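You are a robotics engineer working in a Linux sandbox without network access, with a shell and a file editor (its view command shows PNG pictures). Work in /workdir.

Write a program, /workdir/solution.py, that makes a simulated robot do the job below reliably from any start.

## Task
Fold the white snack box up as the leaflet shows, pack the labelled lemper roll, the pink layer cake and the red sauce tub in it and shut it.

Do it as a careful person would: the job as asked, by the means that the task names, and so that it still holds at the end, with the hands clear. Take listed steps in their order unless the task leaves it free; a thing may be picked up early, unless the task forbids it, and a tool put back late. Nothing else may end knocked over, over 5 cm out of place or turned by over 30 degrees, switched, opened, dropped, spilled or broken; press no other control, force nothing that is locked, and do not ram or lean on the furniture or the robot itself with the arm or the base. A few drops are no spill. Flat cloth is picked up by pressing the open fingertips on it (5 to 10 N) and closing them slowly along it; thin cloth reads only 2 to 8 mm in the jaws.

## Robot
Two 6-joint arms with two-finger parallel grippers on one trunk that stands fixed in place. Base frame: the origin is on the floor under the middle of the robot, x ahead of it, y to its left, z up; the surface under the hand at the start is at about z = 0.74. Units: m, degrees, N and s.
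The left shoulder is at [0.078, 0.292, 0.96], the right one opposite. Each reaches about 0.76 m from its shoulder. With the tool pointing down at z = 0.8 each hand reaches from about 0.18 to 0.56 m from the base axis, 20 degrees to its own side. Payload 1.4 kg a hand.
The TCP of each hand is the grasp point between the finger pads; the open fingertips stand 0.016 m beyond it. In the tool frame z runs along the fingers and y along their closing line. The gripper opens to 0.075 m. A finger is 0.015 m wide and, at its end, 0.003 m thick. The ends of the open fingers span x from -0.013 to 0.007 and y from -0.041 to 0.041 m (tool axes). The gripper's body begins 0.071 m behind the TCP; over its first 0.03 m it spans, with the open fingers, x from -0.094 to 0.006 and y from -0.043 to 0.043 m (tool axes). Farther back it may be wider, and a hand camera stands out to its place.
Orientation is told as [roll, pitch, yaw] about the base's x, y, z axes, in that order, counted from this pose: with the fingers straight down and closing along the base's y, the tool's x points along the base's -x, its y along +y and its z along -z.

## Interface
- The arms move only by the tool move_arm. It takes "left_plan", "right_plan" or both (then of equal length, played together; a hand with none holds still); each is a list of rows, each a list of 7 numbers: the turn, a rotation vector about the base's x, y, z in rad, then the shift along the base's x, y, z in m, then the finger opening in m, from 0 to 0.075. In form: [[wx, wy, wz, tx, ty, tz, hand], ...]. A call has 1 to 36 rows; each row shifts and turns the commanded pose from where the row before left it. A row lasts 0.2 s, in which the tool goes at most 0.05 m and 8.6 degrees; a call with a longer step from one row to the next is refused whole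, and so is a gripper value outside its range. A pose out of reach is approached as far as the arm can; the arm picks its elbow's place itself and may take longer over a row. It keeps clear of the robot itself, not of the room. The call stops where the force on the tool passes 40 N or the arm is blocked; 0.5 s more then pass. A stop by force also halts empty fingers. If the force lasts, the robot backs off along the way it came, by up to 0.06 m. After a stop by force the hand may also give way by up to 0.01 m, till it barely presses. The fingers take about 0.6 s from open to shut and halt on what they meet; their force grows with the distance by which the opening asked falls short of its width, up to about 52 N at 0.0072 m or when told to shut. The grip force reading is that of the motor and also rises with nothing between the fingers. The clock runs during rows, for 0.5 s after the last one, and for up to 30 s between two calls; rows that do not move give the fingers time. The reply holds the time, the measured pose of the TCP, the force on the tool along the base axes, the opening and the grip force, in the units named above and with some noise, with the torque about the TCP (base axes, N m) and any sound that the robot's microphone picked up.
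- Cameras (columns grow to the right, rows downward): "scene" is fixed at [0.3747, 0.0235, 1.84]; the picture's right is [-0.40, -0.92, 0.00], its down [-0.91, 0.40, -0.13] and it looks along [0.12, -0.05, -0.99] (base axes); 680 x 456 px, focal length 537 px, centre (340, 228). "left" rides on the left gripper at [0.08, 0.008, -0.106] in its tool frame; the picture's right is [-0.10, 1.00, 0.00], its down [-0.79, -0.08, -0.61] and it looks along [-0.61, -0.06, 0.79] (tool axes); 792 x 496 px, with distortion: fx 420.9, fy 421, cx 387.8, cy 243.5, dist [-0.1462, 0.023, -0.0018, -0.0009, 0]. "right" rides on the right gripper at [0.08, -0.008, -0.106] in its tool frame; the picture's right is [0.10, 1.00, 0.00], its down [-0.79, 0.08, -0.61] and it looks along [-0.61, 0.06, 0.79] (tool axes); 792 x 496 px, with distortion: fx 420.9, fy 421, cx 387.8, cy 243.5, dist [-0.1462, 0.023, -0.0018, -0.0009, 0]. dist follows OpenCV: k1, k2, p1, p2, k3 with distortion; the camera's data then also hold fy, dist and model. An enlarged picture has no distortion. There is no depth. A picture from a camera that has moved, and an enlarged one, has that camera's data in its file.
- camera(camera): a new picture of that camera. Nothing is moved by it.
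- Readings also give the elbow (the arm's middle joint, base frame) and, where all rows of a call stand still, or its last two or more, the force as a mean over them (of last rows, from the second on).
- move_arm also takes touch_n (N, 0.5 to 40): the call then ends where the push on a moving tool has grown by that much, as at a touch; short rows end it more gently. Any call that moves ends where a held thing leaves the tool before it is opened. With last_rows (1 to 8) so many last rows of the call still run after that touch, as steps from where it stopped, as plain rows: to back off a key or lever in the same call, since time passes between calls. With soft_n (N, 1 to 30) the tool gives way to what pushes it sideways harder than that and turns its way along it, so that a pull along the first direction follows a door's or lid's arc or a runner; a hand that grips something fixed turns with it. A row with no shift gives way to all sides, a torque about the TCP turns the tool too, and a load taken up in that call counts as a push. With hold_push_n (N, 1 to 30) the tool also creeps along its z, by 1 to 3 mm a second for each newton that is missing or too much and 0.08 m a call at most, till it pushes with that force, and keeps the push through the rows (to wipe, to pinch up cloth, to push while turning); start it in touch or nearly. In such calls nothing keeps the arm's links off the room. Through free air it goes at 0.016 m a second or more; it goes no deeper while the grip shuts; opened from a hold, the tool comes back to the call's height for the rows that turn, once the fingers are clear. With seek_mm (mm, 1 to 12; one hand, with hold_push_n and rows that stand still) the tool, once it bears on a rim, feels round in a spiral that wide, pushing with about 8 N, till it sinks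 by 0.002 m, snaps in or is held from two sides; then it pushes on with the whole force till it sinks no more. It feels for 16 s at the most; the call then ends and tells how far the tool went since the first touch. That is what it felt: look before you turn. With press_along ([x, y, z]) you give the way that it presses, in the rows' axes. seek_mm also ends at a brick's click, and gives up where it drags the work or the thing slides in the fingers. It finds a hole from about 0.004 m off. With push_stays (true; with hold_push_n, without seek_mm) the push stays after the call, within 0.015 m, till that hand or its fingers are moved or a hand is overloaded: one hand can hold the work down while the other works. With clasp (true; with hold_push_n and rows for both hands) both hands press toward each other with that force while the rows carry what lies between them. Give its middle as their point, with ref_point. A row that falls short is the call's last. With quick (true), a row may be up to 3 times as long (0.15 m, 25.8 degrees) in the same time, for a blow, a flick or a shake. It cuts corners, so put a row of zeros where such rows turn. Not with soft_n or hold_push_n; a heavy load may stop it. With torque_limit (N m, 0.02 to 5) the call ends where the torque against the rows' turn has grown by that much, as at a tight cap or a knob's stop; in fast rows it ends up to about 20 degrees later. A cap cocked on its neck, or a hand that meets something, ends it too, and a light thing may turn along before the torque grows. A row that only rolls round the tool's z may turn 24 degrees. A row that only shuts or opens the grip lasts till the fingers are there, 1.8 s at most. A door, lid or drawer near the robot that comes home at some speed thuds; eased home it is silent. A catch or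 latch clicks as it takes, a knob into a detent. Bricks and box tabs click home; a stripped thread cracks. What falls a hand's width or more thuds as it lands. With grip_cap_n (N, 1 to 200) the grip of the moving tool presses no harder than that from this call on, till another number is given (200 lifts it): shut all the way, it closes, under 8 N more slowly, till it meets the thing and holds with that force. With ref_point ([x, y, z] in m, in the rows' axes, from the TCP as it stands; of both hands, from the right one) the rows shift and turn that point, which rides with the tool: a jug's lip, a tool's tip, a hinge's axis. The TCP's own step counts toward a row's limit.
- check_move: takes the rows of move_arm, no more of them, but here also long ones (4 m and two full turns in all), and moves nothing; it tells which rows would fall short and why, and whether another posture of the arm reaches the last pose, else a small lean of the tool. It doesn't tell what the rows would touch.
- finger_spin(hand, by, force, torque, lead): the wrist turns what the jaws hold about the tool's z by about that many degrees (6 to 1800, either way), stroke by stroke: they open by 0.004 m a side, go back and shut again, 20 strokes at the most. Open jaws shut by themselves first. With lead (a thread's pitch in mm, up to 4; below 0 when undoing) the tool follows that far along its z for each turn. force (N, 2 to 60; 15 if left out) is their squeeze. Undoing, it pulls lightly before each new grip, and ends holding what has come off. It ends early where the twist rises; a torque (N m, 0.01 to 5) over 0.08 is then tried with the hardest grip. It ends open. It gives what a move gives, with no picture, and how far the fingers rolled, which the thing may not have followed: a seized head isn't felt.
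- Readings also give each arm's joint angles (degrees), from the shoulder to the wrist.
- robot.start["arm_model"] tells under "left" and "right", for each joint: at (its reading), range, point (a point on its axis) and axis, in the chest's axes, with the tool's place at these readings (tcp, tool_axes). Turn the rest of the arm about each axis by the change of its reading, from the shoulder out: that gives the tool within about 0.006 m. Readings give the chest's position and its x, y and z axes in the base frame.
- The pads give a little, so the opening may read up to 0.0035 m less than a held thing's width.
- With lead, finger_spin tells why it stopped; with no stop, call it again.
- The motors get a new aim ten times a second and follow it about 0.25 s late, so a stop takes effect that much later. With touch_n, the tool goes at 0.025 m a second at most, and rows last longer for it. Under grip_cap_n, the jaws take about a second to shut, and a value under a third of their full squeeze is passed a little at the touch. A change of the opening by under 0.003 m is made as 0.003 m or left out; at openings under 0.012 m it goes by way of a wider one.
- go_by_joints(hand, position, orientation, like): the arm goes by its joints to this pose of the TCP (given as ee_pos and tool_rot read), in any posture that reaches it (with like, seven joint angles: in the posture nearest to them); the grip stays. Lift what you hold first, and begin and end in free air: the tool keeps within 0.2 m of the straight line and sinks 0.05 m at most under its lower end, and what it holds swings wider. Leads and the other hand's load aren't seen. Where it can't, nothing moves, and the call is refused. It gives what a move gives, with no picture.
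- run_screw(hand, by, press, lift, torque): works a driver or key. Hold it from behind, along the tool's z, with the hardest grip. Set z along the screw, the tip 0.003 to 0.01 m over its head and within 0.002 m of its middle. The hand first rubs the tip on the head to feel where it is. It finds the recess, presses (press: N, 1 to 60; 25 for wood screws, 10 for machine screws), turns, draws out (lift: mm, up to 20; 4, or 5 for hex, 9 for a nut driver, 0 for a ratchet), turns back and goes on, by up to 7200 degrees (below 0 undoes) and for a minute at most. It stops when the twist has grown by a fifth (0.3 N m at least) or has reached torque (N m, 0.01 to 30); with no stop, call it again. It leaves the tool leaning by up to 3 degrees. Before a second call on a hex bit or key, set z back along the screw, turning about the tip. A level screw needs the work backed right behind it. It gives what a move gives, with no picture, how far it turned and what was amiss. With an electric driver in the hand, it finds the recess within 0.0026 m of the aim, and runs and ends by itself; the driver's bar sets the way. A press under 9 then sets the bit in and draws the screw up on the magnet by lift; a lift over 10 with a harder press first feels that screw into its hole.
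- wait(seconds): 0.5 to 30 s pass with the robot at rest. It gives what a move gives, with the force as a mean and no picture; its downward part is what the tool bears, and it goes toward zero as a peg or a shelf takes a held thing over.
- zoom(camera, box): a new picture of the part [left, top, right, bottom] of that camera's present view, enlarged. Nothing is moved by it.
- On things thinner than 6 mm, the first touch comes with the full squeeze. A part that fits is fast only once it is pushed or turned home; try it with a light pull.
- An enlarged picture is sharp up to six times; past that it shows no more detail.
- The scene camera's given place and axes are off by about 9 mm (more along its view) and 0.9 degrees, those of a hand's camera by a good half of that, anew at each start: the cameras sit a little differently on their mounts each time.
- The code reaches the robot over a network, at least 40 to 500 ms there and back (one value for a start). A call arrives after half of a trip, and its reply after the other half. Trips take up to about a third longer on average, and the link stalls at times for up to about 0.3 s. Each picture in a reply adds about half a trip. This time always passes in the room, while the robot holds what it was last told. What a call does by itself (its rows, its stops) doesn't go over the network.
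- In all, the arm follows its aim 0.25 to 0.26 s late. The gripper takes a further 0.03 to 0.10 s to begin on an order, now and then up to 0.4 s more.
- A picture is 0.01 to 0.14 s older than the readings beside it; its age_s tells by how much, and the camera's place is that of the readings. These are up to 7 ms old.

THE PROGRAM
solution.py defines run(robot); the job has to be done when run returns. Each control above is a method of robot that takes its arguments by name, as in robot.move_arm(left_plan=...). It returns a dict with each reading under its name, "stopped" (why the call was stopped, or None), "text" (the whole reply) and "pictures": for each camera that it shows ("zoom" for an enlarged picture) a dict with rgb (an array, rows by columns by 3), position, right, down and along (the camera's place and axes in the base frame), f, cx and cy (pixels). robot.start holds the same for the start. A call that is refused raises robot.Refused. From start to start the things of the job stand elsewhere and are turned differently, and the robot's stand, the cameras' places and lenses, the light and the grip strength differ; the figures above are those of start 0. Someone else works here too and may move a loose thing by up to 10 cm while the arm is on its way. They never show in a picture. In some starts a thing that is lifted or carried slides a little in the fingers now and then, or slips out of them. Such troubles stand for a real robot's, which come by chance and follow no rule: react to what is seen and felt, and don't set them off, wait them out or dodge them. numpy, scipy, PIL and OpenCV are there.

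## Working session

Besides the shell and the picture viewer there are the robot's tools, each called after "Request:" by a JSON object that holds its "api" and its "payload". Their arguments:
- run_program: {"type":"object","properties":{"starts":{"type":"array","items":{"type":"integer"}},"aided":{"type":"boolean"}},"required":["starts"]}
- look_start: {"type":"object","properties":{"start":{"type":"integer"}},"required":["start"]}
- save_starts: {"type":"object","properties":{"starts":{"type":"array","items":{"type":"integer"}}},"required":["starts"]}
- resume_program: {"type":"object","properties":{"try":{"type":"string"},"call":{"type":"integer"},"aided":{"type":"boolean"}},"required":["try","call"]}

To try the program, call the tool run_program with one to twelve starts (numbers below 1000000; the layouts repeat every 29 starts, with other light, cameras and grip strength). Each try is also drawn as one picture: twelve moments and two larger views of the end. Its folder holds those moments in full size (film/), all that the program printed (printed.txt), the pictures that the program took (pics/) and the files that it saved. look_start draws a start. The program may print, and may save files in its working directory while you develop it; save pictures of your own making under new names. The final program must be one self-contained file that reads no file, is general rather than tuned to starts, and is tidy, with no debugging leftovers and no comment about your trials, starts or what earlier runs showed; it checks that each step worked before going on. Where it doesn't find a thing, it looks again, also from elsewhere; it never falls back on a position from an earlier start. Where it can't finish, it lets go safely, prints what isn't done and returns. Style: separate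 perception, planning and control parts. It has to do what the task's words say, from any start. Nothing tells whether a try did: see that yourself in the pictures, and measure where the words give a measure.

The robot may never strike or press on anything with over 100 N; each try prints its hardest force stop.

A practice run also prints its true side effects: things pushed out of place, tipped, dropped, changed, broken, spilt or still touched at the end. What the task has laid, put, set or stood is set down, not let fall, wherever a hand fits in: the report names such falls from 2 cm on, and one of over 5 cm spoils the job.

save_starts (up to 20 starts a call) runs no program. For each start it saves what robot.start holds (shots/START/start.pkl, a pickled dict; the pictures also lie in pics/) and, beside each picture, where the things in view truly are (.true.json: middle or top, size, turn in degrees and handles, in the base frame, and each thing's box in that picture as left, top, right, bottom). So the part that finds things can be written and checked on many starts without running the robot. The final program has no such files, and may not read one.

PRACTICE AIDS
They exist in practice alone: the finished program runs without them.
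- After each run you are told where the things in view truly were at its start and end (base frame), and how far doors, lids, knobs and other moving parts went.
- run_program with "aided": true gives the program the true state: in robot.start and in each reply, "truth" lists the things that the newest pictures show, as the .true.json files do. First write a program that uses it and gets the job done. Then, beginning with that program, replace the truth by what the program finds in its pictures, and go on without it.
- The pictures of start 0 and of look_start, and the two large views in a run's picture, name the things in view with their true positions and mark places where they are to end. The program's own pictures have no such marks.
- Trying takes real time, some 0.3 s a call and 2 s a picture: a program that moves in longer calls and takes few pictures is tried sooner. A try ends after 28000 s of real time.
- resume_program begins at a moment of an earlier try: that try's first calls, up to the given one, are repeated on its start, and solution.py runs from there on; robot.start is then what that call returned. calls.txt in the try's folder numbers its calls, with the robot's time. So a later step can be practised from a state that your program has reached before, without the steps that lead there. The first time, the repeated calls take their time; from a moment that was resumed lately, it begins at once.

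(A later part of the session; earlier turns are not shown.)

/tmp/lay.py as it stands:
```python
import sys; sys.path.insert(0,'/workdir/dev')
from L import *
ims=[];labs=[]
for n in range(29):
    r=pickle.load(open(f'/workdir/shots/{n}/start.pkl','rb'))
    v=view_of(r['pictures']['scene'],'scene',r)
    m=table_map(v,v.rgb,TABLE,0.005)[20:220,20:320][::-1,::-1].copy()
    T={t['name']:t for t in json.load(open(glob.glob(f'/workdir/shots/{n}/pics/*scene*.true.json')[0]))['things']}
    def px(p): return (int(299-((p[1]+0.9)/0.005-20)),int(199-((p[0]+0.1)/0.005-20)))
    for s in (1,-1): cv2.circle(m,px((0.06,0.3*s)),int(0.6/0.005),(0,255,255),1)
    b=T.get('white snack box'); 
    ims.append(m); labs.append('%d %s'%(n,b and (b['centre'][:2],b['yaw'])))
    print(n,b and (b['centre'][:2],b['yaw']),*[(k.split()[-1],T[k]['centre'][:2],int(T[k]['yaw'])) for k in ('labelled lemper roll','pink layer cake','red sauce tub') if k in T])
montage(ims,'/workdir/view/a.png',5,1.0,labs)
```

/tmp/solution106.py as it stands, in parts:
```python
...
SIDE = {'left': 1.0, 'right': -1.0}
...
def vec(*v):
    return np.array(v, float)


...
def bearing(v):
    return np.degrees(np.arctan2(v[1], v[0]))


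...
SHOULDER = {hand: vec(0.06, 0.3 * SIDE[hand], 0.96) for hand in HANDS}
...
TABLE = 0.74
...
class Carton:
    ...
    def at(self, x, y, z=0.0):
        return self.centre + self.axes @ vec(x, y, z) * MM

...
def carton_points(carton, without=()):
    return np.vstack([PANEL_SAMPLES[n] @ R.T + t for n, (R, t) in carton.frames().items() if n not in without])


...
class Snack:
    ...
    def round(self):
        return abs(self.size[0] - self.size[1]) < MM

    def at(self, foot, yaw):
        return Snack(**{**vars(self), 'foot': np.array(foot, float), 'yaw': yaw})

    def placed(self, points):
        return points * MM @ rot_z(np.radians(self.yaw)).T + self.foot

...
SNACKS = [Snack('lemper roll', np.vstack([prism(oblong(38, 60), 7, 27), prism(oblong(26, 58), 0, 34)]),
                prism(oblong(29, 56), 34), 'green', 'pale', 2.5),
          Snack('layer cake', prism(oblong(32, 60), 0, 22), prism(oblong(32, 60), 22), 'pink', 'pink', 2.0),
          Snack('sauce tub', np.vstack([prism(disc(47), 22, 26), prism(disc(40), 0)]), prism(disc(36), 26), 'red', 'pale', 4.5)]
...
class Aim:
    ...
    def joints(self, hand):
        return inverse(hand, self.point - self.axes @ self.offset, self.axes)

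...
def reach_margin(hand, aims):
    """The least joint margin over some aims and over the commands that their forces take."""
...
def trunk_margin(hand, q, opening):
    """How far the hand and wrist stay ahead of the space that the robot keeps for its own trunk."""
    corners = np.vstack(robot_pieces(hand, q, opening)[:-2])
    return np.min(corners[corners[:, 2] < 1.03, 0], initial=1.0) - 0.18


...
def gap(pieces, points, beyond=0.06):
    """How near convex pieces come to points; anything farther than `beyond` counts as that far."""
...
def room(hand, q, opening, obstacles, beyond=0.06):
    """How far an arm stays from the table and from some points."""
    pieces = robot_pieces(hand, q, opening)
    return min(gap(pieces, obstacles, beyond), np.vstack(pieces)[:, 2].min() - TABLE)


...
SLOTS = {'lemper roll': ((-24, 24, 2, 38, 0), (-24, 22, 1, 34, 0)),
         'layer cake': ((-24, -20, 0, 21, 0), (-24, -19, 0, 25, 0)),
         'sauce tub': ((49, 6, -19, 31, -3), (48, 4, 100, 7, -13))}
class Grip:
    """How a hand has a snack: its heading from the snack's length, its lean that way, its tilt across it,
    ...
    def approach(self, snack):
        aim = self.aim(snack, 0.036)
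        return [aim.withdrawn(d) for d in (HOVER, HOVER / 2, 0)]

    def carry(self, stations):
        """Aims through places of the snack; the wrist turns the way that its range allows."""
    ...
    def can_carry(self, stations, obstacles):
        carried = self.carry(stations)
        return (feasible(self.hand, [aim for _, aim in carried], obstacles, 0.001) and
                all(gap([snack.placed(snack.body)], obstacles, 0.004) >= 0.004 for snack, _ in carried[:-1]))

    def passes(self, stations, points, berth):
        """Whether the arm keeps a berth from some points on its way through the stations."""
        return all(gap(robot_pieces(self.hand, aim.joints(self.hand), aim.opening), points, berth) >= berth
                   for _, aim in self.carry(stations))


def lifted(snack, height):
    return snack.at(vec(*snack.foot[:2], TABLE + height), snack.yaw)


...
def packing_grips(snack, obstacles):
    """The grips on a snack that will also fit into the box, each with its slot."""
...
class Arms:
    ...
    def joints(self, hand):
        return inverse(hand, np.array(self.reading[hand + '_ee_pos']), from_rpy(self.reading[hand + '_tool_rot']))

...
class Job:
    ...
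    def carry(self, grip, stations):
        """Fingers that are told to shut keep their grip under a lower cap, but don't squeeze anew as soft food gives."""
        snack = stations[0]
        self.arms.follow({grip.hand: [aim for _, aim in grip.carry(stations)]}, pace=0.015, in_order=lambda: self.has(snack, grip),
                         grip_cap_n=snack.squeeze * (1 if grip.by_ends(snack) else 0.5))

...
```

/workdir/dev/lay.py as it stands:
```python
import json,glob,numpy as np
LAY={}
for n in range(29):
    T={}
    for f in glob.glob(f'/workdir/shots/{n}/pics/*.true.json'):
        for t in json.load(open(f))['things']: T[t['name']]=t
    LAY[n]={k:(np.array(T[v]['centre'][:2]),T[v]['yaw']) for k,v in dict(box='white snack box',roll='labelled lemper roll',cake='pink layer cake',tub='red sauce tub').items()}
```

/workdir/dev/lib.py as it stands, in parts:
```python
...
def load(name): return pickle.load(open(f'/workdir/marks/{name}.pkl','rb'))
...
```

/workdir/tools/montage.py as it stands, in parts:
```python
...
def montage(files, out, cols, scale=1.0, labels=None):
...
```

View /workdir/runs/106_start203/film.png

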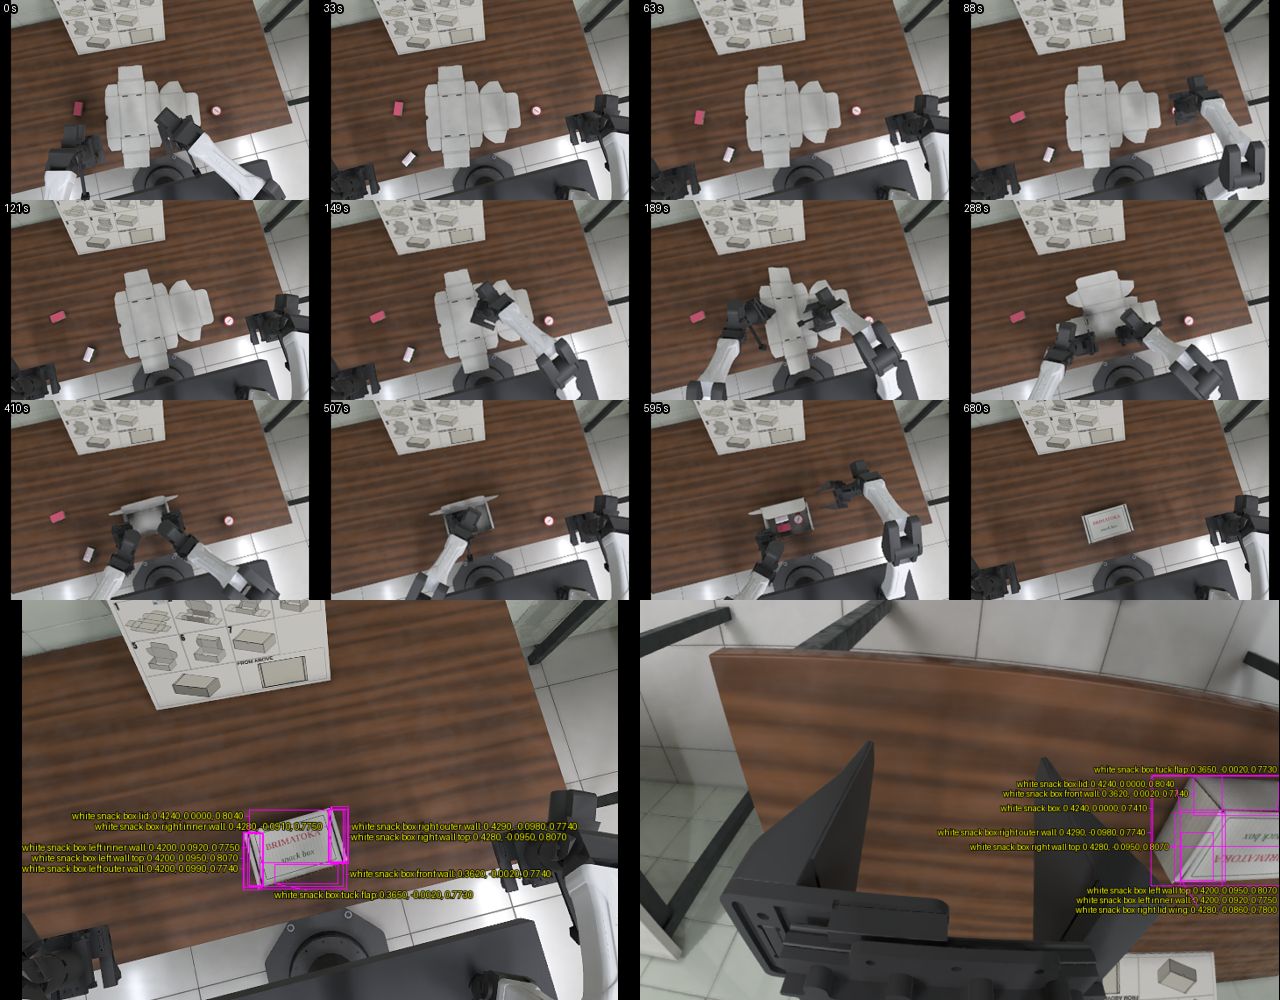

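```bash
cd /workdir && ls runs/106_start203/film; ls runs/106_start203/pics | tail -32 | tr '\n' ' '; tail -45 runs/106_start203/calls.txt | tr '\n' ';'; cat tools/montage.py
```

```text
00_0s.png
01_33s.png
02_63s.png
03_88s.png
04_121s.png
05_149s.png
06_189s.png
07_288s.png
08_410s.png
09_507s.png
10_595s.png
11_680s.png
341_right.json 341_right.png 343_right.json 343_right.png 348_zoom.json 348_zoom.png 350_zoom.json 350_zoom.png 356_zoom.json 356_zoom.png 357_zoom.json 357_zoom.png 358_zoom.json 358_zoom.png 359_zoom.json 359_zoom.png 361_zoom.json 361_zoom.png 365_zoom.json 365_zoom.png 373_zoom.json 373_zoom.png 384_zoom.json 384_zoom.png 390_zoom.json 390_zoom.png 392_left.json 392_left.png 409_zoom.json 409_zoom.png 411_left.json 411_left.png 323 552.8 s move_arm;324 552.9 s zoom;325 557.0 s move_arm;326 558.2 s move_arm;327 561.8 s move_arm;328 565.2 s move_arm;329 570.5 s move_arm;330 573.7 s move_arm;331 573.8 s zoom;332 582.3 s move_arm;333 583.3 s move_arm;334 588.8 s move_arm;335 591.8 s move_arm;336 595.0 s move_arm;337 601.8 s move_arm;338 603.2 s move_arm;339 606.0 s move_arm;340 609.0 s move_arm;341 609.1 s zoom;342 616.7 s move_arm;343 622.2 s move_arm;344 625.3 s move_arm;345 628.3 s move_arm;346 628.4 s zoom;347 635.3 s move_arm;348 635.4 s camera;349 639.3 s move_arm;350 641.4 s move_arm;351 642.8 s move_arm;352 645.8 s move_arm;353 649.1 s move_arm;354 649.9 s go_by_joints;355 652.3 s move_arm;356 653.1 s move_arm;357 653.9 s move_arm;358 654.7 s move_arm;359 657.1 s move_arm;360 664.7 s wait;361 667.7 s move_arm;362 672.5 s move_arm;363 673.3 s go_by_joints;364 673.4 s zoom;365 676.7 s move_arm;366 676.8 s camera;367 680.2 s move_arm;import sys, numpy as np
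from PIL import Image, ImageDraw
def montage(files, out, cols, scale=1.0, labels=None):
    ims=[Image.open(f).convert('RGB') if isinstance(f,str) else Image.fromarray(f) for f in files]
    w=int(max(i.width for i in ims)*scale); h=int(max(i.height for i in ims)*scale)
    rows=(len(ims)+cols-1)//cols
    M=Image.new('RGB',(w*cols,h*rows))
    d=ImageDraw.Draw(M)
    for k,i in enumerate(ims):
        M.paste(i.resize((int(i.width*scale),int(i.height*scale)),Image.LANCZOS),((k%cols)*w,(k//cols)*h))
        t=labels[k] if labels else (files[k][-40:] if isinstance(files[k],str) else str(k))
        d.text(((k%cols)*w+3,(k//cols)*h+3),t,fill=(255,255,0),stroke_width=1,stroke_fill=(0,0,0))
    M.save(out)
if __name__=='__main__':
    montage(sys.argv[4:],sys.argv[1],int(sys.argv[2]),float(sys.argv[3]))
```

```bash
cd /workdir && cat > tools/ends.py <<'E'
"""ends.py RUN: for each try the close-up of the packed open box and of the shut box"""
import sys,glob
sys.path.insert(0,'/workdir/tools')
from montage import montage
fs,ls=[],[]
for d in sorted(glob.glob('/workdir/runs/%s_start*'%sys.argv[1])):
    z=sorted(glob.glob(d+'/pics/*_zoom.png'))
    fs+=[z[int(sys.argv[2]) if len(sys.argv)>2 else -7],z[-1]]; ls+=[d.split('start')[1]+' packed',d.split('start')[1]+' end']
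montage(fs,'/workdir/view/a.png',6,0.36,ls)
E
rm -f view/a.png; python3 tools/ends.py 106; python3 -c "
from PIL import Image; print(Image.open('/workdir/view/a.png').size)"
```

```text
(1464, 656)
```

View /workdir/view/a.png

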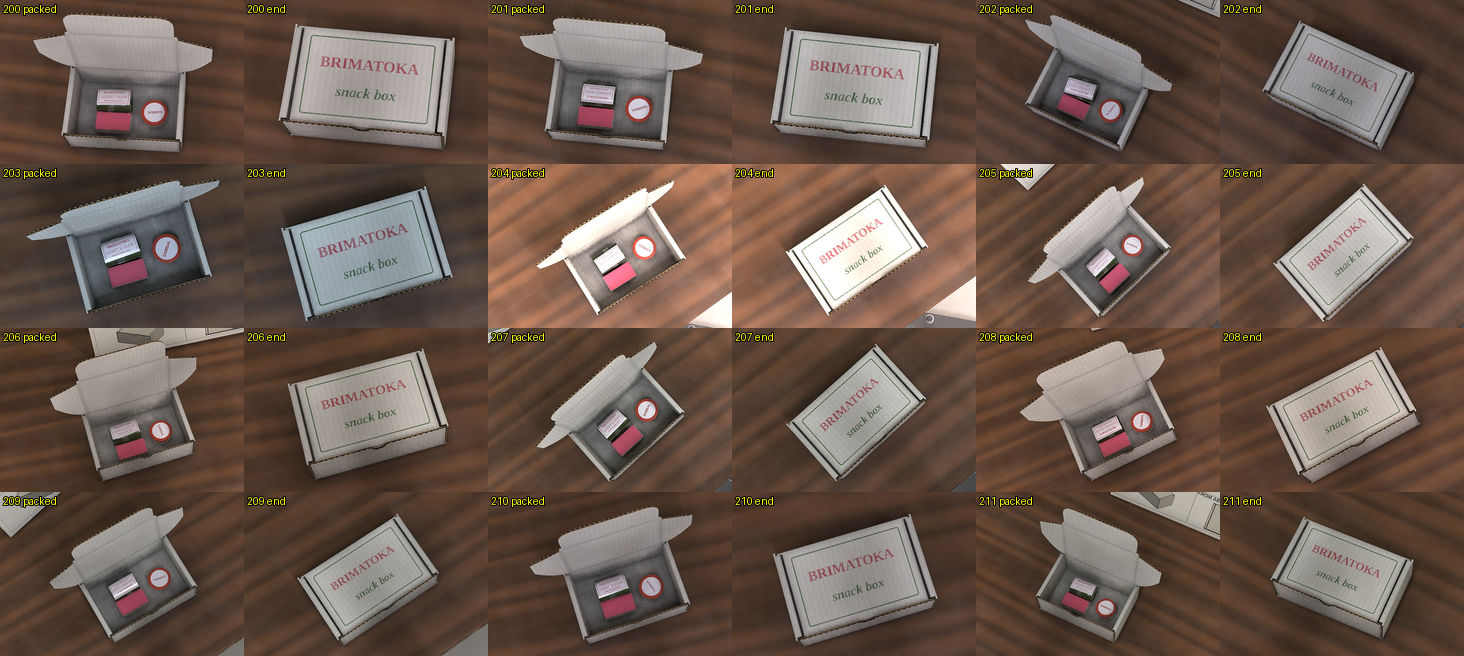

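```bash
cd /workdir && ls runs/106_start202/pics | grep png | tr '\n' ' ' | sed 's/.png//g'; echo; cat runs/106_start202/pics/$(ls runs/106_start202/pics | grep zoom.json | tail -1); sed -n 225,345p runs/106_start202/calls.txt | awk '{printf "%s:%s:%s ", $1,$2,substr($4,1,2)}'
```

```text
000_left 000_right 000_scene 002_scene 003_zoom 006_left 009_left 012_left 017_right 019_right 022_right 024_left 025_right 026_zoom 028_zoom 029_scene 030_zoom 031_zoom 033_left 036_left 050_zoom 051_scene 052_zoom 053_zoom 056_left 058_left 072_zoom 073_scene 074_zoom 075_zoom 079_right 081_right 092_zoom 095_left 097_left 100_left 102_left 104_left 109_right 111_right 113_right 116_right 118_right 121_zoom 122_zoom 124_zoom 128_left 135_left 152_zoom 153_zoom 154_zoom 156_zoom 158_zoom 162_zoom 167_zoom 168_zoom 173_left 178_zoom 183_zoom 184_zoom 189_right 190_zoom 193_zoom 194_zoom 213_zoom 234_zoom 235_zoom 237_left 239_left 244_zoom 246_zoom 252_zoom 253_zoom 254_zoom 255_zoom 256_zoom 257_left 258_right 259_zoom 260_zoom 262_left 264_left 274_zoom 276_left 278_left 289_zoom 291_left 294_left 305_zoom 306_zoom 307_zoom 309_left 311_left 321_zoom 323_left 325_left 334_zoom 336_left 338_left 350_zoom 351_zoom 352_zoom 354_left 356_left 368_zoom 370_left 372_left 378_zoom 380_zoom 387_zoom 388_zoom 389_zoom 390_zoom 393_right 395_right 400_zoom 402_zoom 408_zoom 409_zoom 410_zoom 411_zoom 413_zoom 417_zoom 424_zoom 435_zoom 441_zoom 443_left 457_zoom 459_left 
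{"position": [0.2796, -0.1945, 1.7377], "right": [0.4518, -0.8921, 0.0], "down": [-0.8672, -0.4392, -0.2345], "along": [0.2092, 0.106, -0.9721], "f": 1727.0, "cx": 511.9, "cy": 205.6, "age_s": 0.042}225:456.5:ca 226:458.1:mo 227:459.1:mo 228:461.8:mo 229:462.9:mo 230:463.8:mo 231:464.7:mo 232:467.2:mo 233:468.9:mo 234:469.1:zo 235:471.3:mo 236:471.5:ca 237:473.1:mo 238:473.2:ca 239:474.8:mo 240:475.9:mo 241:479.0:mo 242:480.0:mo 243:481.1:mo 244:482.0:mo 245:482.9:mo 246:485.4:mo 247:487.2:mo 248:488.1:go 249:488.3:zo 250:490.4:mo 251:490.6:ca 252:492.2:mo 253:492.4:ca 254:493.9:mo 255:494.8:mo 256:497.1:mo 257:498.2:mo 258:499.3:mo 259:500.2:mo 260:501.1:mo 261:503.4:mo 262:505.1:mo 263:506.1:go 264:506.2:zo 265:506.6:zo 266:506.9:zo 267:509.1:mo 268:509.2:ca 269:510.8:mo 270:511.0:ca 271:512.5:mo 272:513.4:mo 273:516.1:mo 274:517.2:mo 275:518.1:mo 276:519.0:mo 277:521.5:mo 278:523.3:mo 279:523.5:zo 280:525.7:mo 281:525.8:ca 282:527.3:mo 283:527.5:ca 284:529.1:mo 285:530.1:mo 286:532.8:mo 287:533.9:mo 288:534.8:mo 289:535.7:mo 290:538.2:mo 291:539.9:mo 292:540.1:zo 293:542.2:mo 294:542.4:ca 295:543.9:mo 296:544.1:ca 297:545.6:mo 298:546.5:mo 299:548.9:mo 300:549.8:mo 301:550.9:mo 302:551.8:mo 303:552.7:mo 304:555.2:mo 305:557.0:mo 306:557.9:go 307:558.0:zo 308:558.4:zo 309:558.7:zo 310:560.9:mo 311:561.1:ca 312:562.6:mo 313:562.8:ca 314:564.4:mo 315:565.2:mo 316:567.5:mo 317:568.6:mo 318:569.7:mo 319:570.6:mo 320:571.5:mo 321:574.0:mo 322:575.7:mo 323:576.6:go 324:576.8:zo 325:579.2:mo 326:579.4:ca 327:581.0:mo 328:581.2:ca 329:582.8:mo 330:583.7:mo 331:586.2:mo 332:587.1:mo 333:591.2:mo 334:591.4:zo 335:594.6:mo 336:594.8:zo 337:597.5:mo 338:598.4:mo 339:600.9:mo 340:605.4:mo 341:606.3:go 342:606.5:zo 343:606.8:zo 344:607.3:zo 345:607.6:zo 
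```

View /workdir/runs/106_start202/film.png

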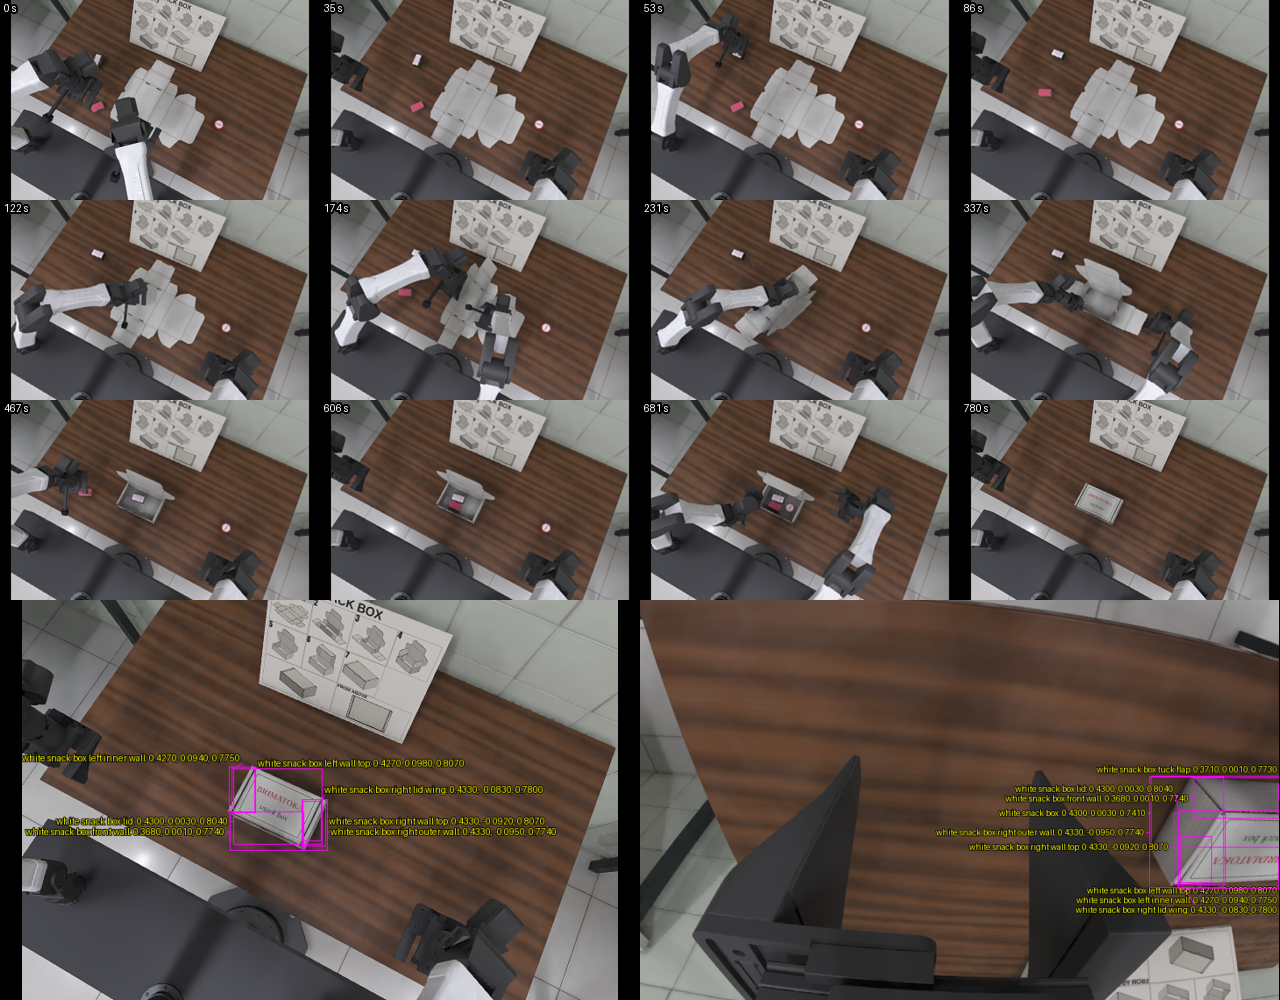

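```bash
cd /workdir && cat > /tmp/probe.py <<'E'
import sys,pickle,traceback
sys.path.insert(0,'/workdir/dev')
import solution106 as S
n=[0]
pp=S.plan_packing
def plan_packing(*a):
    r=pp(*a)
    if r is None:
        n[0]+=1; pickle.dump(a,open('noplan%d.pkl'%n[0],'wb')); print('noplan',n[0],a[0].name,a[0].foot.round(3),round(a[0].yaw),a[3])
    return r
S.plan_packing=plan_packing
ch=S.Job.clear_hands
def clear_hands(self,keep_hold):
    e=sys.exc_info()
    print('!!',' < '.join('%s:%d'%(x.name,x.lineno) for x in traceback.extract_tb(e[2])[:0:-1]),'t',self.arms.reading['time_s'])
    return ch(self,keep_hold)
S.Job.clear_hands=clear_hands
def run(robot): S.run(robot)
E
cp /tmp/probe.py solution.py
```

```text
(no output)
```

Request:
{"api": "run_program", "payload": {"starts": [202,200], "aided": true}}

```text
start 202: the program ran to its end; ended at 692 s after 337 calls; force stops 2, the hardest at 40 N; side effects: none; picture: runs/107_start202/film.png
truly, at the start (base frame, m): white snack box middle [0.458, -0.007, 0.741], turned 179.0 degrees; labelled lemper roll middle [0.537, 0.311, 0.757], turned -80.0 degrees; white snack box inside top [0.458, -0.011, 0.743], turned 179.0 degrees; pink layer cake middle [0.326, 0.187, 0.751], turned 53.0 degrees; red sauce tub middle [0.518, -0.384, 0.753], turned -85.0 degrees; white snack box right front ear middle [0.338, 0.088, 0.741], turned to -0.0 degrees (shut 90.0, open 0.0); white snack box right back ear middle [0.334, -0.097, 0.741], turned to 0.0 degrees (shut 90.0, open 0.0); white snack box right inner wall middle [0.256, -0.003, 0.741], turned to 0.0 degrees (shut 90.0, open 0.0); white snack box right wall top middle [0.292, -0.004, 0.741], turned to 0.0 degrees (shut 90.0,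 open 0.0); white snack box right outer wall middle [0.327, -0.004, 0.741], turned to 0.0 degrees (shut 90.0, open 0.0); white snack box right lid wing middle [0.343, -0.192, 0.741], turned to 0.0 degrees (shut 90.0, open 0.0); white snack box front wall middle [0.461, 0.086, 0.741], turned to 0.0 degrees (shut 90.0, open 0.0); white snack box back wall middle [0.456, -0.101, 0.741], turned to -0.0 degrees (shut 90.0, open 0.0); white snack box lid middle [0.454, -0.194, 0.741], turned to -0.0 degrees (shut 90.0, open 0.0); white snack box tuck flap middle [0.452, -0.282, 0.741], turned to -0.0 degrees (shut 90.0, open 0.0); white snack box left front ear middle [0.583, 0.083, 0.741], turned to -0.0 degrees (shut 90.0, open 0.0)
truly, at the end (base frame, m): white snack box middle [0.433, 0.004, 0.741], turned -88.0 degrees; white snack box left wall top middle [0.43, 0.099, 0.807], turned to 86.4 degrees (shut 90.0, open 0.0); white snack box left front ear middle [0.396, 0.098, 0.773], turned to 89.5 degrees (shut 90.0, open 0.0); white snack box left outer wall middle [0.43, 0.102, 0.774], turned to 89.6 degrees (shut 90.0, open 0.0); white snack box left inner wall middle [0.43, 0.095, 0.775], turned to 93.0 degrees (shut 90.0, open 0.0); white snack box left lid wing middle [0.431, 0.09, 0.78], turned to 91.7 degrees (shut 90.0, open 0.0); white snack box right front ear middle [0.402, -0.092, 0.773], turned to 89.5 degrees (shut 90.0, open 0.0); white snack box right wall top middle [0.436, -0.091, 0.807], turned to 87.9 degrees (shut 90.0, open 0.0); white snack box right outer wall middle [0.436, -0.095, 0.774], turned to 89.6 degrees (shut 90.0, open 0.0); white snack box right inner wall middle [0.436, -0.087, 0.775], turned to 91.5 degrees (shut 90.0, open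 0.0); white snack box right lid wing middle [0.436, -0.083, 0.78], turned to 90.7 degrees (shut 90.0, open 0.0); white snack box front wall middle [0.371, 0.002, 0.774], turned to 89.2 degrees (shut 90.0, open 0.0); white snack box tuck flap middle [0.374, 0.002, 0.773], turned to 88.6 degrees (shut 90.0, open 0.0); white snack box lid middle [0.433, 0.004, 0.804], turned to 91.1 degrees (shut 90.0, open 0.0)
truly, parts that move: white snack box right front ear turns from 90 (shut) to 0 (open) degrees: -0 at the start, -0 to 91.3 on the way, 89.5 at the end; white snack box right back ear turns from 90 (shut) to 0 (open) degrees: 0 at the start, -1.3 to 117.9 on the way, 89.6 at the end; white snack box right inner wall turns from 90 (shut) to 0 (open) degrees: 0 at the start, 0 to 118.7 on the way, 91.5 at the end; white snack box right wall top turns from 90 (shut) to 0 (open) degrees: 0 at the start, 0 to 90.7 on the way, 87.9 at the end; white snack box right outer wall turns from 90 (shut) to 0 (open) degrees: 0 at the start, 0 to 90.4 on the way, 89.6 at the end; white snack box right lid wing turns from 90 (shut) to 0 (open) degrees: 0 at the start, 0 to 172 on the way, 90.7 at the end; white snack box front wall turns from 90 (shut) to 0 (open) degrees: 0 at the start, -2 to 117 on the way, 89.2 at the end; white snack box back wall turns from 90 (shut) to 0 (open) degrees: -0 at the start, -0 to 138.4 on the way, 91.1 at the end
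noplan 1 layer cake [0.361 0.28  0.74 ] 207 0
The box is folded, packed and shut.

start 200: the program ran to its end; ended at 811 s after 397 calls; force stops 1, the hardest at 40 N; side effects: none; picture: runs/107_start200/film.png
truly, at the start (base frame, m): white snack box middle [0.392, -0.144, 0.741], turned -100.0 degrees; labelled lemper roll middle [0.442, 0.226, 0.757], turned 92.0 degrees; white snack box inside top [0.396, -0.144, 0.743], turned -100.0 degrees; pink layer cake middle [0.619, 0.158, 0.751], turned 97.0 degrees; red sauce tub middle [0.482, -0.462, 0.753], turned 95.0 degrees; white snack box left front ear middle [0.321, -0.007, 0.741], turned to -0.0 degrees (shut 90.0, open 0.0); white snack box right front ear middle [0.28, -0.249, 0.741], turned to -0.0 degrees (shut 90.0, open 0.0); white snack box right outer wall middle [0.37, -0.273, 0.741], turned to 0.0 degrees (shut 90.0, open 0.0); white snack box left wall top middle [0.42, 0.021, 0.741], turned to 0.0 degrees (shut 90.0, open 0.0); white snack box front wall middle [0.299, -0.128, 0.741], turned to 0.0 degrees (shut 90.0, open 0.0); white snack box left inner wall middle [0.426, 0.056, 0.741], turned to 0.0 degrees (shut 90.0, open 0.0); white snack box left outer wall middle [0.414, -0.015, 0.741], turned to 0.0 degrees (shut 90.0, open 0.0); white snack box right wall top middle [0.364, -0.308, 0.741], turned to 0.0 degrees (shut 90.0, open 0.0); white snack box right inner wall middle [0.358, -0.343, 0.741], turned to 0.0 degrees (shut 90.0, open 0.0); white snack box right back ear middle [0.463, -0.28, 0.741], turned to 0.0 degrees (shut 90.0, open 0.0); white snack box back wall middle [0.485, -0.16, 0.741], turned to -0.0 degrees (shut 90.0, open 0.0)
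truly, at the end (base frame, m): white snack box middle [0.425, -0.01, 0.741], turned -90.0 degrees; white snack box left wall top middle [0.425, 0.085, 0.807], turned to 87.6 degrees (shut 90.0, open 0.0); white snack box right wall top middle [0.426, -0.105, 0.807], turned to 87.1 degrees (shut 90.0, open 0.0); white snack box right front ear middle [0.391, -0.105, 0.773], turned to 89.5 degrees (shut 90.0, open 0.0); white snack box left front ear middle [0.391, 0.085, 0.773], turned to 89.5 degrees (shut 90.0, open 0.0); white snack box left outer wall middle [0.425, 0.088, 0.774], turned to 89.6 degrees (shut 90.0, open 0.0); white snack box right outer wall middle [0.426, -0.109, 0.774], turned to 89.6 degrees (shut 90.0, open 0.0); white snack box left inner wall middle [0.425, 0.081, 0.775], turned to 91.8 degrees (shut 90.0, open 0.0); white snack box right inner wall middle [0.426, -0.102, 0.775], turned to 92.2 degrees (shut 90.0, open 0.0); white snack box left lid wing middle [0.426, 0.076, 0.78], turned to 91.9 degrees (shut 90.0, open 0.0); white snack box right lid wing middle [0.426, -0.097, 0.78], turned to 91.6 degrees (shut 90.0, open 0.0); white snack box front wall middle [0.363, -0.01, 0.774], turned to 89.2 degrees (shut 90.0, open 0.0); white snack box tuck flap middle [0.366, -0.01, 0.773], turned to 88.6 degrees (shut 90.0, open 0.0); white snack box lid middle [0.426, -0.01, 0.804], turned to 91.0 degrees (shut 90.0, open 0.0)
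truly, parts that move: white snack box left front ear turns from 90 (shut) to 0 (open) degrees: -0 at the start, -0.3 to 91.4 on the way, 89.5 at the end; white snack box right front ear turns from 90 (shut) to 0 (open) degrees: -0 at the start, -0 to 91.6 on the way, 89.5 at the end; white snack box right outer wall turns from 90 (shut) to 0 (open) degrees: 0 at the start, 0 to 90.4 on the way, 89.6 at the end; white snack box left wall top turns from 90 (shut) to 0 (open) degrees: 0 at the start, 0 to 93.4 on the way, 87.6 at the end; white snack box front wall turns from 90 (shut) to 0 (open) degrees: 0 at the start, -1.5 to 117.2 on the way, 89.2 at the end; white snack box left inner wall turns from 90 (shut) to 0 (open) degrees: 0 at the start, 0 to 109.2 on the way, 91.8 at the end; white snack box left outer wall turns from 90 (shut) to 0 (open) degrees: 0 at the start, -2.2 to 89.9 on the way, 89.6 at the end; white snack box right wall top turns from 90 (shut) to 0 (open) degrees: 0 at the start, -0.1 to 90.5 on the way, 87.1 at the end
Trying again, for the layer cake is not where it was.
!! pick:2103 < move:2145 < move_aside:2178 < park:2171 t 66.7
Trying again, for the layer cake is not where it was.
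!! pick:2103 < move:2145 < pack:2207 < <lambda>:2497 t 543.4
Trying again, for the lid does not go down.
!! shut_lid:2459 < <lambda>:2499 t 726.2
The box is folded, packed and shut.
```

```bash
cd /workdir && cp /tmp/solution106.py solution.py
```

```text
(no output)
```

```bash
cd /workdir && cat > /tmp/np.py <<'E'
import sys,pickle
sys.path.insert(0,'/workdir/dev')
from solution106 import *
snack,carton,obstacles,skip=pickle.load(open('/workdir/runs/107_start202/noplan1.pkl','rb'))
print(carton.centre,carton.yaw,{k:round(v) for k,v in carton.bends.items()})
for grip,(x,y,heading) in packing_grips(snack,obstacles):
    print('grip',vars(grip),x,y,heading)
    yaw = carton.yaw + heading - grip.heading
    over, within, slot = (snack.at(carton.at(x, y - back, z), yaw) for back, z in ((20, 0), (8, 40), (0, 3)))
    asides = [snack.at(carton.at(-x * SIDE[grip.hand], y), yaw) for x, y in ((165, -25), (200, -35))] + [snack]
    for high, aside, low in product((0.1, 0.082), asides[:2], (0.015,)):
        stations = [snack, lifted(snack, low), lifted(aside, low), lifted(aside, high), lifted(over, high), within, slot]
        c=grip.carry(stations)
        print(high,grip.can_carry(stations,obstacles),grip.passes(stations[:4],carton_points(carton),0.012))
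        print('  reach',[round(reach_margin(grip.hand,[a])) for _,a in c])
        print('  trunk',[round(1e3*trunk_margin(grip.hand,a.joints(grip.hand),a.opening)) for _,a in c])
        print('  room',[round(1e3*room(grip.hand,a.joints(grip.hand),a.opening,obstacles),1) for _,a in c])
        print('  gap',[round(1e3*gap([s.placed(s.body)],obstacles),1) for s,a in c])
E
python3 /tmp/np.py
```

```text
[0.44006801 0.00233    0.74      ] 272.27360794806884 {'front': 88, 'back': 89, 'lid': -1, 'flap': 1, ('front ear', 1): 89, ('back ear', 1): 89, ('outer', 1): 90, ('rim', 1): 90, ('inner', 1): 90, ('wing', 1): 2, ('front ear', -1): 90, ('back ear', -1): 90, ('outer', -1): 90, ('rim', -1): 89, ('inner', -1): 89, ('wing', -1): 1}
```

```bash
cd /workdir && cat >> /tmp/np.py <<'E'
import time
for hand in ['left']:
  for slot in SLOTS[snack.name]:
    for h in (90,270):
        g=Grip(hand,h,*slot[3:]); ap=g.approach(snack)
        print(h,slot,[round(reach_margin(hand,[a]),1) for a in ap],[a.joints(hand) is not None and np.degrees(a.joints(hand)).round() for a in ap[:1]],[a.joints(hand) is not None and round(1e3*trunk_margin(hand,a.joints(hand),a.opening)) for a in ap])
t=time.time()
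for S in SNACKS:
  print(S.name)
  for x in np.arange(0.62,0.25,-0.02):
    row=''
    for y in np.arange(0.6,0.15,-0.025):
        foot=vec(x,y*(-1 if S.round else 1),TABLE); hand='right' if S.round else 'left'
        s=S.at(foot,bearing(foot-SHOULDER[hand]))
        ob=carton_points(carton,('base',))
        row+='.' if not any(packing_grips(s,ob)) else '#' if plan_packing(s,carton,ob) else 'g'
    print('%.2f'%x,row)
print(time.time()-t)
E
python3 /tmp/np.py; cat tools/plans.py
```

```text
[0.44006801 0.00233    0.74      ] 272.27360794806884 {'front': 88, 'back': 89, 'lid': -1, 'flap': 1, ('front ear', 1): 89, ('back ear', 1): 89, ('outer', 1): 90, ('rim', 1): 90, ('inner', 1): 90, ('wing', 1): 2, ('front ear', -1): 90, ('back ear', -1): 90, ('outer', -1): 90, ('rim', -1): 89, ('inner', -1): 89, ('wing', -1): 1}
90 (-24, -20, 0, 21, 0) [np.float64(37.9), np.float64(37.2), np.float64(37.6)] [array([  9.,   5., 137.,  20., 102.,  34.])] [14, 24, 35]
270 (-24, -20, 0, 21, 0) [np.float64(-36.8), np.float64(-35.9), np.float64(-35.0)] [array([  -0.,   29.,  105.,   65.,   81., -155.])] [128, 118, 107]
90 (-24, -19, 0, 25, 0) [np.float64(33.6), np.float64(33.2), np.float64(34.0)] [array([ 11.,   3., 141.,  16., 105.,  35.])] [5, 17, 29]
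270 (-24, -19, 0, 25, 0) [np.float64(-38.6), np.float64(-37.6), np.float64(-36.6)] [array([  -1.,   33.,   99.,   70.,   79., -157.])] [139, 126, 114]
lemper roll
0.62 ################gg
0.60 ################g.
0.58 ################g.
0.56 ################g.
0.54 ################g.
0.52 ################..
0.50 ################..
0.48 ################g.
0.46 ##################
0.44 ##################
0.42 ##################
0.40 #########.......##
0.38 ####..............
0.36 #.................
0.34 ..................
0.32 ..................
0.30 ..................
0.28 ..................
0.26 ..................
layer cake
0.62 ....############gg
0.60 ..##############gg
0.58 .###############gg
0.56 ################g.
0.54 ################..
0.52 ################..
0.50 ################..
0.48 ################..
0.46 ################..
0.44 #################g
0.42 ##################
0.40 ##################
0.38 ##################
0.36 ######............
0.34 ##................
0.32 ..................
0.30 ..................
0.28 ..................
0.26 ..................
sauce tub
0.62 ..##############gg
0.60 ################gg
0.58 ################gg
0.56 #################g
0.54 #################g
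0.52 #################.
0.50 #################.
0.48 #################g
0.46 ##################
0.44 ##################
0.42 ##################
0.40 ##################
0.38 ##################
0.36 ##################
0.34 ##################
0.32 ##################
0.30 ##################
0.28 ##################
0.26 ##################
173.1969404220581
import sys; sys.path.insert(0,'/workdir/dev')
from L import *
from lay import LAY
ims=[]
def formed(C): 
    return C.bent({**{c:90 for c in CREASES if c not in('lid','flap',('wing',1),('wing',-1))},'front':88,'back':89})
import os
SEED=int(os.environ.get('SEED',0)); rng=np.random.default_rng(SEED)
def jog(p,T=None):
    while SEED:
        a=rng.uniform(0,6.28); q=np.array(p[:2])+rng.uniform(.04,.1)*vec(np.cos(a),np.sin(a))
        if T.inset(vec(*q,TABLE))>0.04: return q
    return np.array(p[:2])
for n in map(int,sys.argv[1:]) if sys.argv[1:] else range(29):
    rng=np.random.default_rng([SEED,n]); r=pickle.load(open(f'/workdir/shots/{n}/start.pkl','rb')); E=Estimate(); t0=time.time()
    v=view_of(r['pictures']['scene'],'scene',r); hid=E.robot_cover(v); C0=find_carton(v,hid,Carton((0.45,0),LAY[n]["box"][1]),[0]) or Carton(*LAY[n]["box"]); C=Carton(*LAY[n]['box']); v.place=v.place+C.centre-C0.centre
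    p=v.project(carton_points(C))[0]; p=p[v.inside(p)].round().astype(int); p=p[~hid[p[:,1],p[:,0]]]; white=np.median(v.rgb[p[:,1],p[:,0]],0)+4
    t=tint_masks(v,white); T=Tabletop(); T.add(v,t,hid)
    pts=cv2.findNonZero(cv2.morphologyEx(T.bare.astype(np.uint8),cv2.MORPH_OPEN,round_kernel(4))); x,y,w,h=cv2.boundingRect(pts); R=np.zeros_like(T.bare); R[y:y+h,x:x+w]=1; T.bare=T.bare|(R&~T.covered); T.conclude(C)
    if SEED%2: C=Carton(jog(C.centre,T),C.yaw)
    S=[s.at((*(LAY[n][k][0] if SEED%2 else jog(LAY[n][k][0],T)),TABLE),LAY[n][k][1]) for k,s in zip(('roll','cake','tub'),SNACKS)]
    if sys.argv[1:]: print("fix",T.fixtures.min(0),T.fixtures.max(0),len(T.fixtures),T.fixtures[T.fixtures[:,0]<.6][::20])
    side=1 if cosd(C.yaw)<0 else -1; B=Bench(side,T.overrun(Bench(side,0).flat)); sw=swept_points(C,B,T); out='side %d back %.0f'%(side,450-B.flat.centre[0]*1e3)
    m=np.dstack([T.bare*90+(T.extent>0)*60,(T.extent>0)*100,T.covered*80]).astype(np.uint8); m[T.cells(sw)]=(200,200,120); m[T.cells(T.fixtures)]=255
    for i in range(3):
        others=S[:i]+S[i+1:]; obs=np.vstack([carton_points(C),T.obstacles()]+[o.points() for o in others]); m[T.cells(S[i].points())]=(255,0,0)
        if crowding(S[i].foot,sw,[])>0.008 or not next(packing_grips(S[i],obs),None):
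            P=plan_parking(S[i],others,sw,T,obs)
            if P: g=P[0]; S[i]=P[1][-1]; out+=' | %d:%s h%d l%d t%d z%.0f crowd%.0f'%(i,g.hand[0],g.heading,g.lean,g.tilt,(P[1][1].foot[2]-TABLE)*1e3,crowding(S[i].foot,sw,others)*1e3); m[T.cells(S[i].points())]=(0,255,0)
            else: out+=' | %d:NONE at %s %d grips %d'%(i,S[i].foot[:2],S[i].yaw,len(list(islice(any_grips(S[i],obs),12))))
    t1=time.time(); out+=' | slide'
    for k in range(8):
        if C.near(B.flat,0.014,4): break
        W=plan_slide_way(C,C.towards(B.flat,1/FOLLOWS),T); A=plan_slide(W,T)
        if A is None:
            W=plan_slide_way(C,Carton(W[-1].centre,C.yaw),T); out+=' drag'
            try: A=plan_drag(W,T)
            except Setback: out+=' FAIL'; break
        c=max(map(len,A.values())); out+=' %d/%d'%(c,len(W)); C=C.towards(W[c-1],FOLLOWS)
    t2=time.time(); F=formed(WORK_PLACE); out+=' | pack'
    for i in range(3):
        obs=np.vstack([carton_points(F,('base',)),T.obstacles()]+[o.points() for o in S[i+1:]]); P=plan_packing(S[i],F,obs)
        if not P:
            Q=plan_parking(S[i],S[i+1:],carton_points(F),T,obs); out+=' aside'
            if Q: S[i]=Q[1][-1]; P=plan_packing(S[i],F,obs)
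        out+=' NONE' if not P else ' %s%d'%(P[0].hand[0],P[0].lean)+('' if P[1][2].foot[1]!=S[i].foot[1] else 'D')
        if P: S[i]=P[1][-1]
        elif sys.argv[1:]:
            print('  snack',i,S[i].foot,S[i].yaw,[(g.hand[0],round(g.heading),g.lean) for g,_ in packing_grips(S[i],obs)][:8])
            for g,(x,y,hd) in islice(packing_grips(S[i],obs),1):
                yaw=F.yaw+hd-g.heading; k=S[i]; b=k.at(F.at(-165*SIDE[g.hand],-25),yaw)
                st=[k,lifted(k,0.048),lifted(b,0.048),lifted(b,0.08),k.at(F.at(x,y-20,80),yaw),k.at(F.at(x,y-8,40),yaw),k.at(F.at(x,y,3),yaw)]
                for c,a in g.carry(st): print('    ',F.local(c.foot).round(),round(reach_margin(g.hand,[a])),round(xmin(g.hand,a)),round(1e3*room(g.hand,a.joints(g.hand),a.opening,obs)),round(1e3*gap([c.placed(c.body)],obs)),nearest(g.hand,a,F,('base',)))
            for sl in SLOTS[S[i].name][:1]:
                a=Grip('left',0,*sl[3:]).approach(S[i])[-1]; print('   tip height',(np.vstack(gripper_pieces(a.opening))@a.axes.T+a.point-a.axes@a.offset)[:,2].min()-TABLE)
    print(n,out,'%.0f/%.0f/%.0fs'%(t1-t0,t2-t1,time.time()-t2),flush=True); ims.append(m[::-1,::-1][30:230,30:400].copy())
```

```bash
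cd /workdir && awk '{printf "%s:%s:%s ", $1,$2,substr($4,1,2)}' runs/106_start200/calls.txt | cut -c 900-; echo; ls runs/106_start200/pics | grep png | tr '\n' ' ' | sed 's/.png//g'
```

```text
zo 83:128.9:mo 84:130.4:mo 85:134.3:mo 86:136.8:mo 87:137.0:ca 88:137.4:zo 89:141.5:mo 90:143.8:mo 91:144.0:zo 92:145.8:mo 93:148.7:mo 94:152.1:mo 95:152.9:go 96:155.7:mo 97:157.8:mo 98:158.7:go 99:158.8:ca 100:159.2:zo 101:159.5:zo 102:160.1:ca 103:160.5:zo 104:160.8:zo 105:161.4:ca 106:161.8:zo 107:162.1:zo 108:162.6:ca 109:162.9:zo 110:167.2:mo 111:169.8:mo 112:170.0:zo 113:175.1:mo 114:176.3:mo 115:179.7:mo 116:181.8:mo 117:182.0:ca 118:182.3:zo 119:186.0:mo 120:188.4:mo 121:188.6:zo 122:191.6:mo 123:192.9:mo 124:196.2:mo 125:198.5:mo 126:198.7:ca 127:199.1:zo 128:202.6:mo 129:204.9:mo 130:205.1:zo 131:207.9:mo 132:209.2:mo 133:212.5:mo 134:214.8:mo 135:215.0:ca 136:215.4:zo 137:218.8:mo 138:221.6:mo 139:221.7:zo 140:224.3:mo 141:225.8:mo 142:228.9:mo 143:231.2:mo 144:231.4:ca 145:231.8:zo 146:232.1:ca 147:232.5:zo 148:232.8:zo 149:233.4:ca 150:233.8:zo 151:234.1:zo 152:234.7:ca 153:235.1:zo 154:235.3:zo 155:238.8:mo 156:238.9:ca 157:241.8:mo 158:242.0:ca 159:245.7:mo 160:245.8:ca 161:248.1:mo 162:248.3:ca 163:252.0:mo 164:252.2:ca 165:256.0:mo 166:259.2:mo 167:259.3:ca 168:262.2:mo 169:262.4:ca 170:266.1:mo 171:266.3:ca 172:268.3:mo 173:268.5:ca 174:272.0:mo 175:272.1:ca 176:276.0:mo 177:276.2:zo 178:276.5:zo 179:280.0:mo 180:280.2:zo 181:283.2:mo 182:285.9:mo 183:286.1:ca 184:288.9:mo 185:294.0:mo 186:296.7:wa 187:298.8:mo 188:300.7:mo 189:300.9:ca 190:305.2:mo 191:306.3:mo 192:308.4:mo 193:311.8:mo 194:317.5:mo 195:333.1:wa 196:341.1:mo 197:351.7:wa 198:356.4:mo 199:359.3:mo 200:362.7:mo 201:362.8:zo 202:363.1:zo 203:363.9:zo 204:364.2:zo 205:368.3:mo 206:368.5:zo 207:370.1:mo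 208:372.8:mo 209:375.9:mo 210:376.1:zo 211:380.4:mo 212:388.4:mo 213:389.9:mo 214:390.1:zo 215:390.9:zo 216:393.4:mo 217:401.4:mo 218:402.4:mo 219:402.6:ca 220:407.3:mo 221:408.9:mo 222:411.2:mo 223:413.9:mo 224:414.0:zo 225:419.3:mo 226:427.3:mo 227:429.0:mo 228:429.1:zo 229:429.9:zo 230:432.2:mo 231:440.1:mo 232:441.2:mo 233:441.4:ca 234:442.2:zo 235:445.6:mo 236:451.1:mo 237:451.2:zo 238:451.7:zo 239:453.6:mo 240:455.7:mo 241:457.2:mo 242:459.1:mo 243:465.8:mo 244:468.7:mo 245:470.1:mo 246:471.4:mo 247:472.2:mo 248:474.9:mo 249:477.4:mo 250:479.5:mo 251:481.6:mo 252:483.7:mo 253:485.8:mo 254:488.9:mo 255:491.8:mo 256:491.9:zo 257:496.0:mo 258:497.9:mo 259:499.4:mo 260:501.3:mo 261:508.2:mo 262:508.4:zo 263:512.0:mo 264:513.3:mo 265:514.2:mo 266:516.9:mo 267:519.0:mo 268:521.1:mo 269:523.2:mo 270:526.0:mo 271:528.9:mo 272:531.8:mo 273:535.4:mo 274:538.8:mo 275:539.0:zo 276:539.3:zo 277:542.2:mo 278:542.4:ca 279:543.9:mo 280:544.1:ca 281:545.6:mo 282:546.5:mo 283:548.8:mo 284:549.7:mo 285:555.6:mo 286:555.8:zo 287:559.0:mo 288:559.2:zo 289:561.8:mo 290:562.7:mo 291:565.1:mo 292:569.2:mo 293:570.0:go 294:570.2:zo 295:570.5:zo 296:571.0:zo 297:571.3:zo 298:574.1:mo 299:574.2:ca 300:575.8:mo 301:575.9:ca 302:577.5:mo 303:578.4:mo 304:581.0:mo 305:587.1:mo 306:587.3:zo 307:591.3:mo 308:591.5:zo 309:594.1:mo 310:595.0:mo 311:597.3:mo 312:600.9:mo 313:601.1:zo 314:601.4:zo 315:601.8:zo 316:602.1:zo 317:604.5:mo 318:605.4:go 319:605.6:ca 320:607.1:mo 321:607.2:ca 322:608.7:mo 323:609.6:mo 324:612.3:mo 325:618.8:mo 326:618.9:zo 327:621.5:mo 328:621.7:zo 329:624.3:mo 330:625.4:mo 331:627.7:mo 332:632.1:mo 333:632.3:zo 334:632.6:zo 335:632.9:zo 336:633.2:zo 337:636.9:mo 338:637.1:zo 339:638.7:mo 340:640.4:mo 341:642.7:mo 342:642.8:zo 343:647.1:mo 344:648.3:mo 345:651.2:mo 346:654.7:mo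 347:660.0:mo 348:663.5:mo 349:663.7:zo 350:672.1:mo 351:673.8:mo 352:679.9:mo 353:683.0:mo 354:686.1:mo 355:693.3:mo 356:694.8:mo 357:697.6:mo 358:700.7:mo 359:700.9:zo 360:708.5:mo 361:714.0:mo 362:717.1:mo 363:720.4:mo 364:720.6:zo 365:727.8:mo 366:727.9:ca 367:732.0:mo 368:733.5:mo 369:736.5:mo 370:739.9:mo 371:742.4:mo 372:743.3:mo 373:744.2:mo 374:745.1:mo 375:747.7:mo 376:755.4:wa 377:758.5:mo 378:763.5:mo 379:763.6:zo 380:767.1:mo 381:767.2:ca 382:770.9:mo 

000_left 000_right 000_scene 002_scene 003_zoom 007_left 009_left 012_left 017_right 019_right 022_right 024_left 025_right 026_zoom 027_zoom 029_scene 030_zoom 031_zoom 033_left 037_scene 038_zoom 039_zoom 041_left 044_left 058_zoom 059_scene 060_zoom 061_zoom 063_left 067_scene 068_zoom 069_zoom 072_left 074_left 088_zoom 089_scene 090_zoom 091_zoom 092_scene 093_zoom 098_zoom 105_scene 106_zoom 109_zoom 119_scene 120_zoom 121_zoom 122_scene 123_zoom 124_zoom 125_scene 126_zoom 127_zoom 128_scene 129_zoom 132_zoom 138_scene 139_zoom 142_zoom 148_scene 149_zoom 152_zoom 158_scene 159_zoom 162_zoom 168_scene 169_zoom 170_scene 171_zoom 172_zoom 173_scene 174_zoom 175_zoom 176_scene 177_zoom 178_zoom 180_left 182_left 184_left 187_left 189_left 192_right 195_right 197_right 199_right 201_right 203_zoom 205_zoom 207_zoom 210_left 217_left 232_zoom 233_zoom 234_zoom 235_zoom 237_zoom 242_zoom 246_zoom 247_zoom 252_left 257_zoom 262_zoom 263_zoom 267_right 269_zoom 272_zoom 273_zoom 293_zoom 299_zoom 313_zoom 314_zoom 316_left 318_left 325_zoom 327_zoom 333_zoom 334_zoom 335_zoom 336_zoom 338_left 341_left 346_zoom 348_zoom 353_zoom 354_zoom 355_zoom 356_zoom 359_right 362_right 367_zoom 369_zoom 374_zoom 375_zoom 376_zoom 377_zoom 379_zoom 384_zoom 391_zoom 402_zoom 408_zoom 410_left 424_zoom 426_left 
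```

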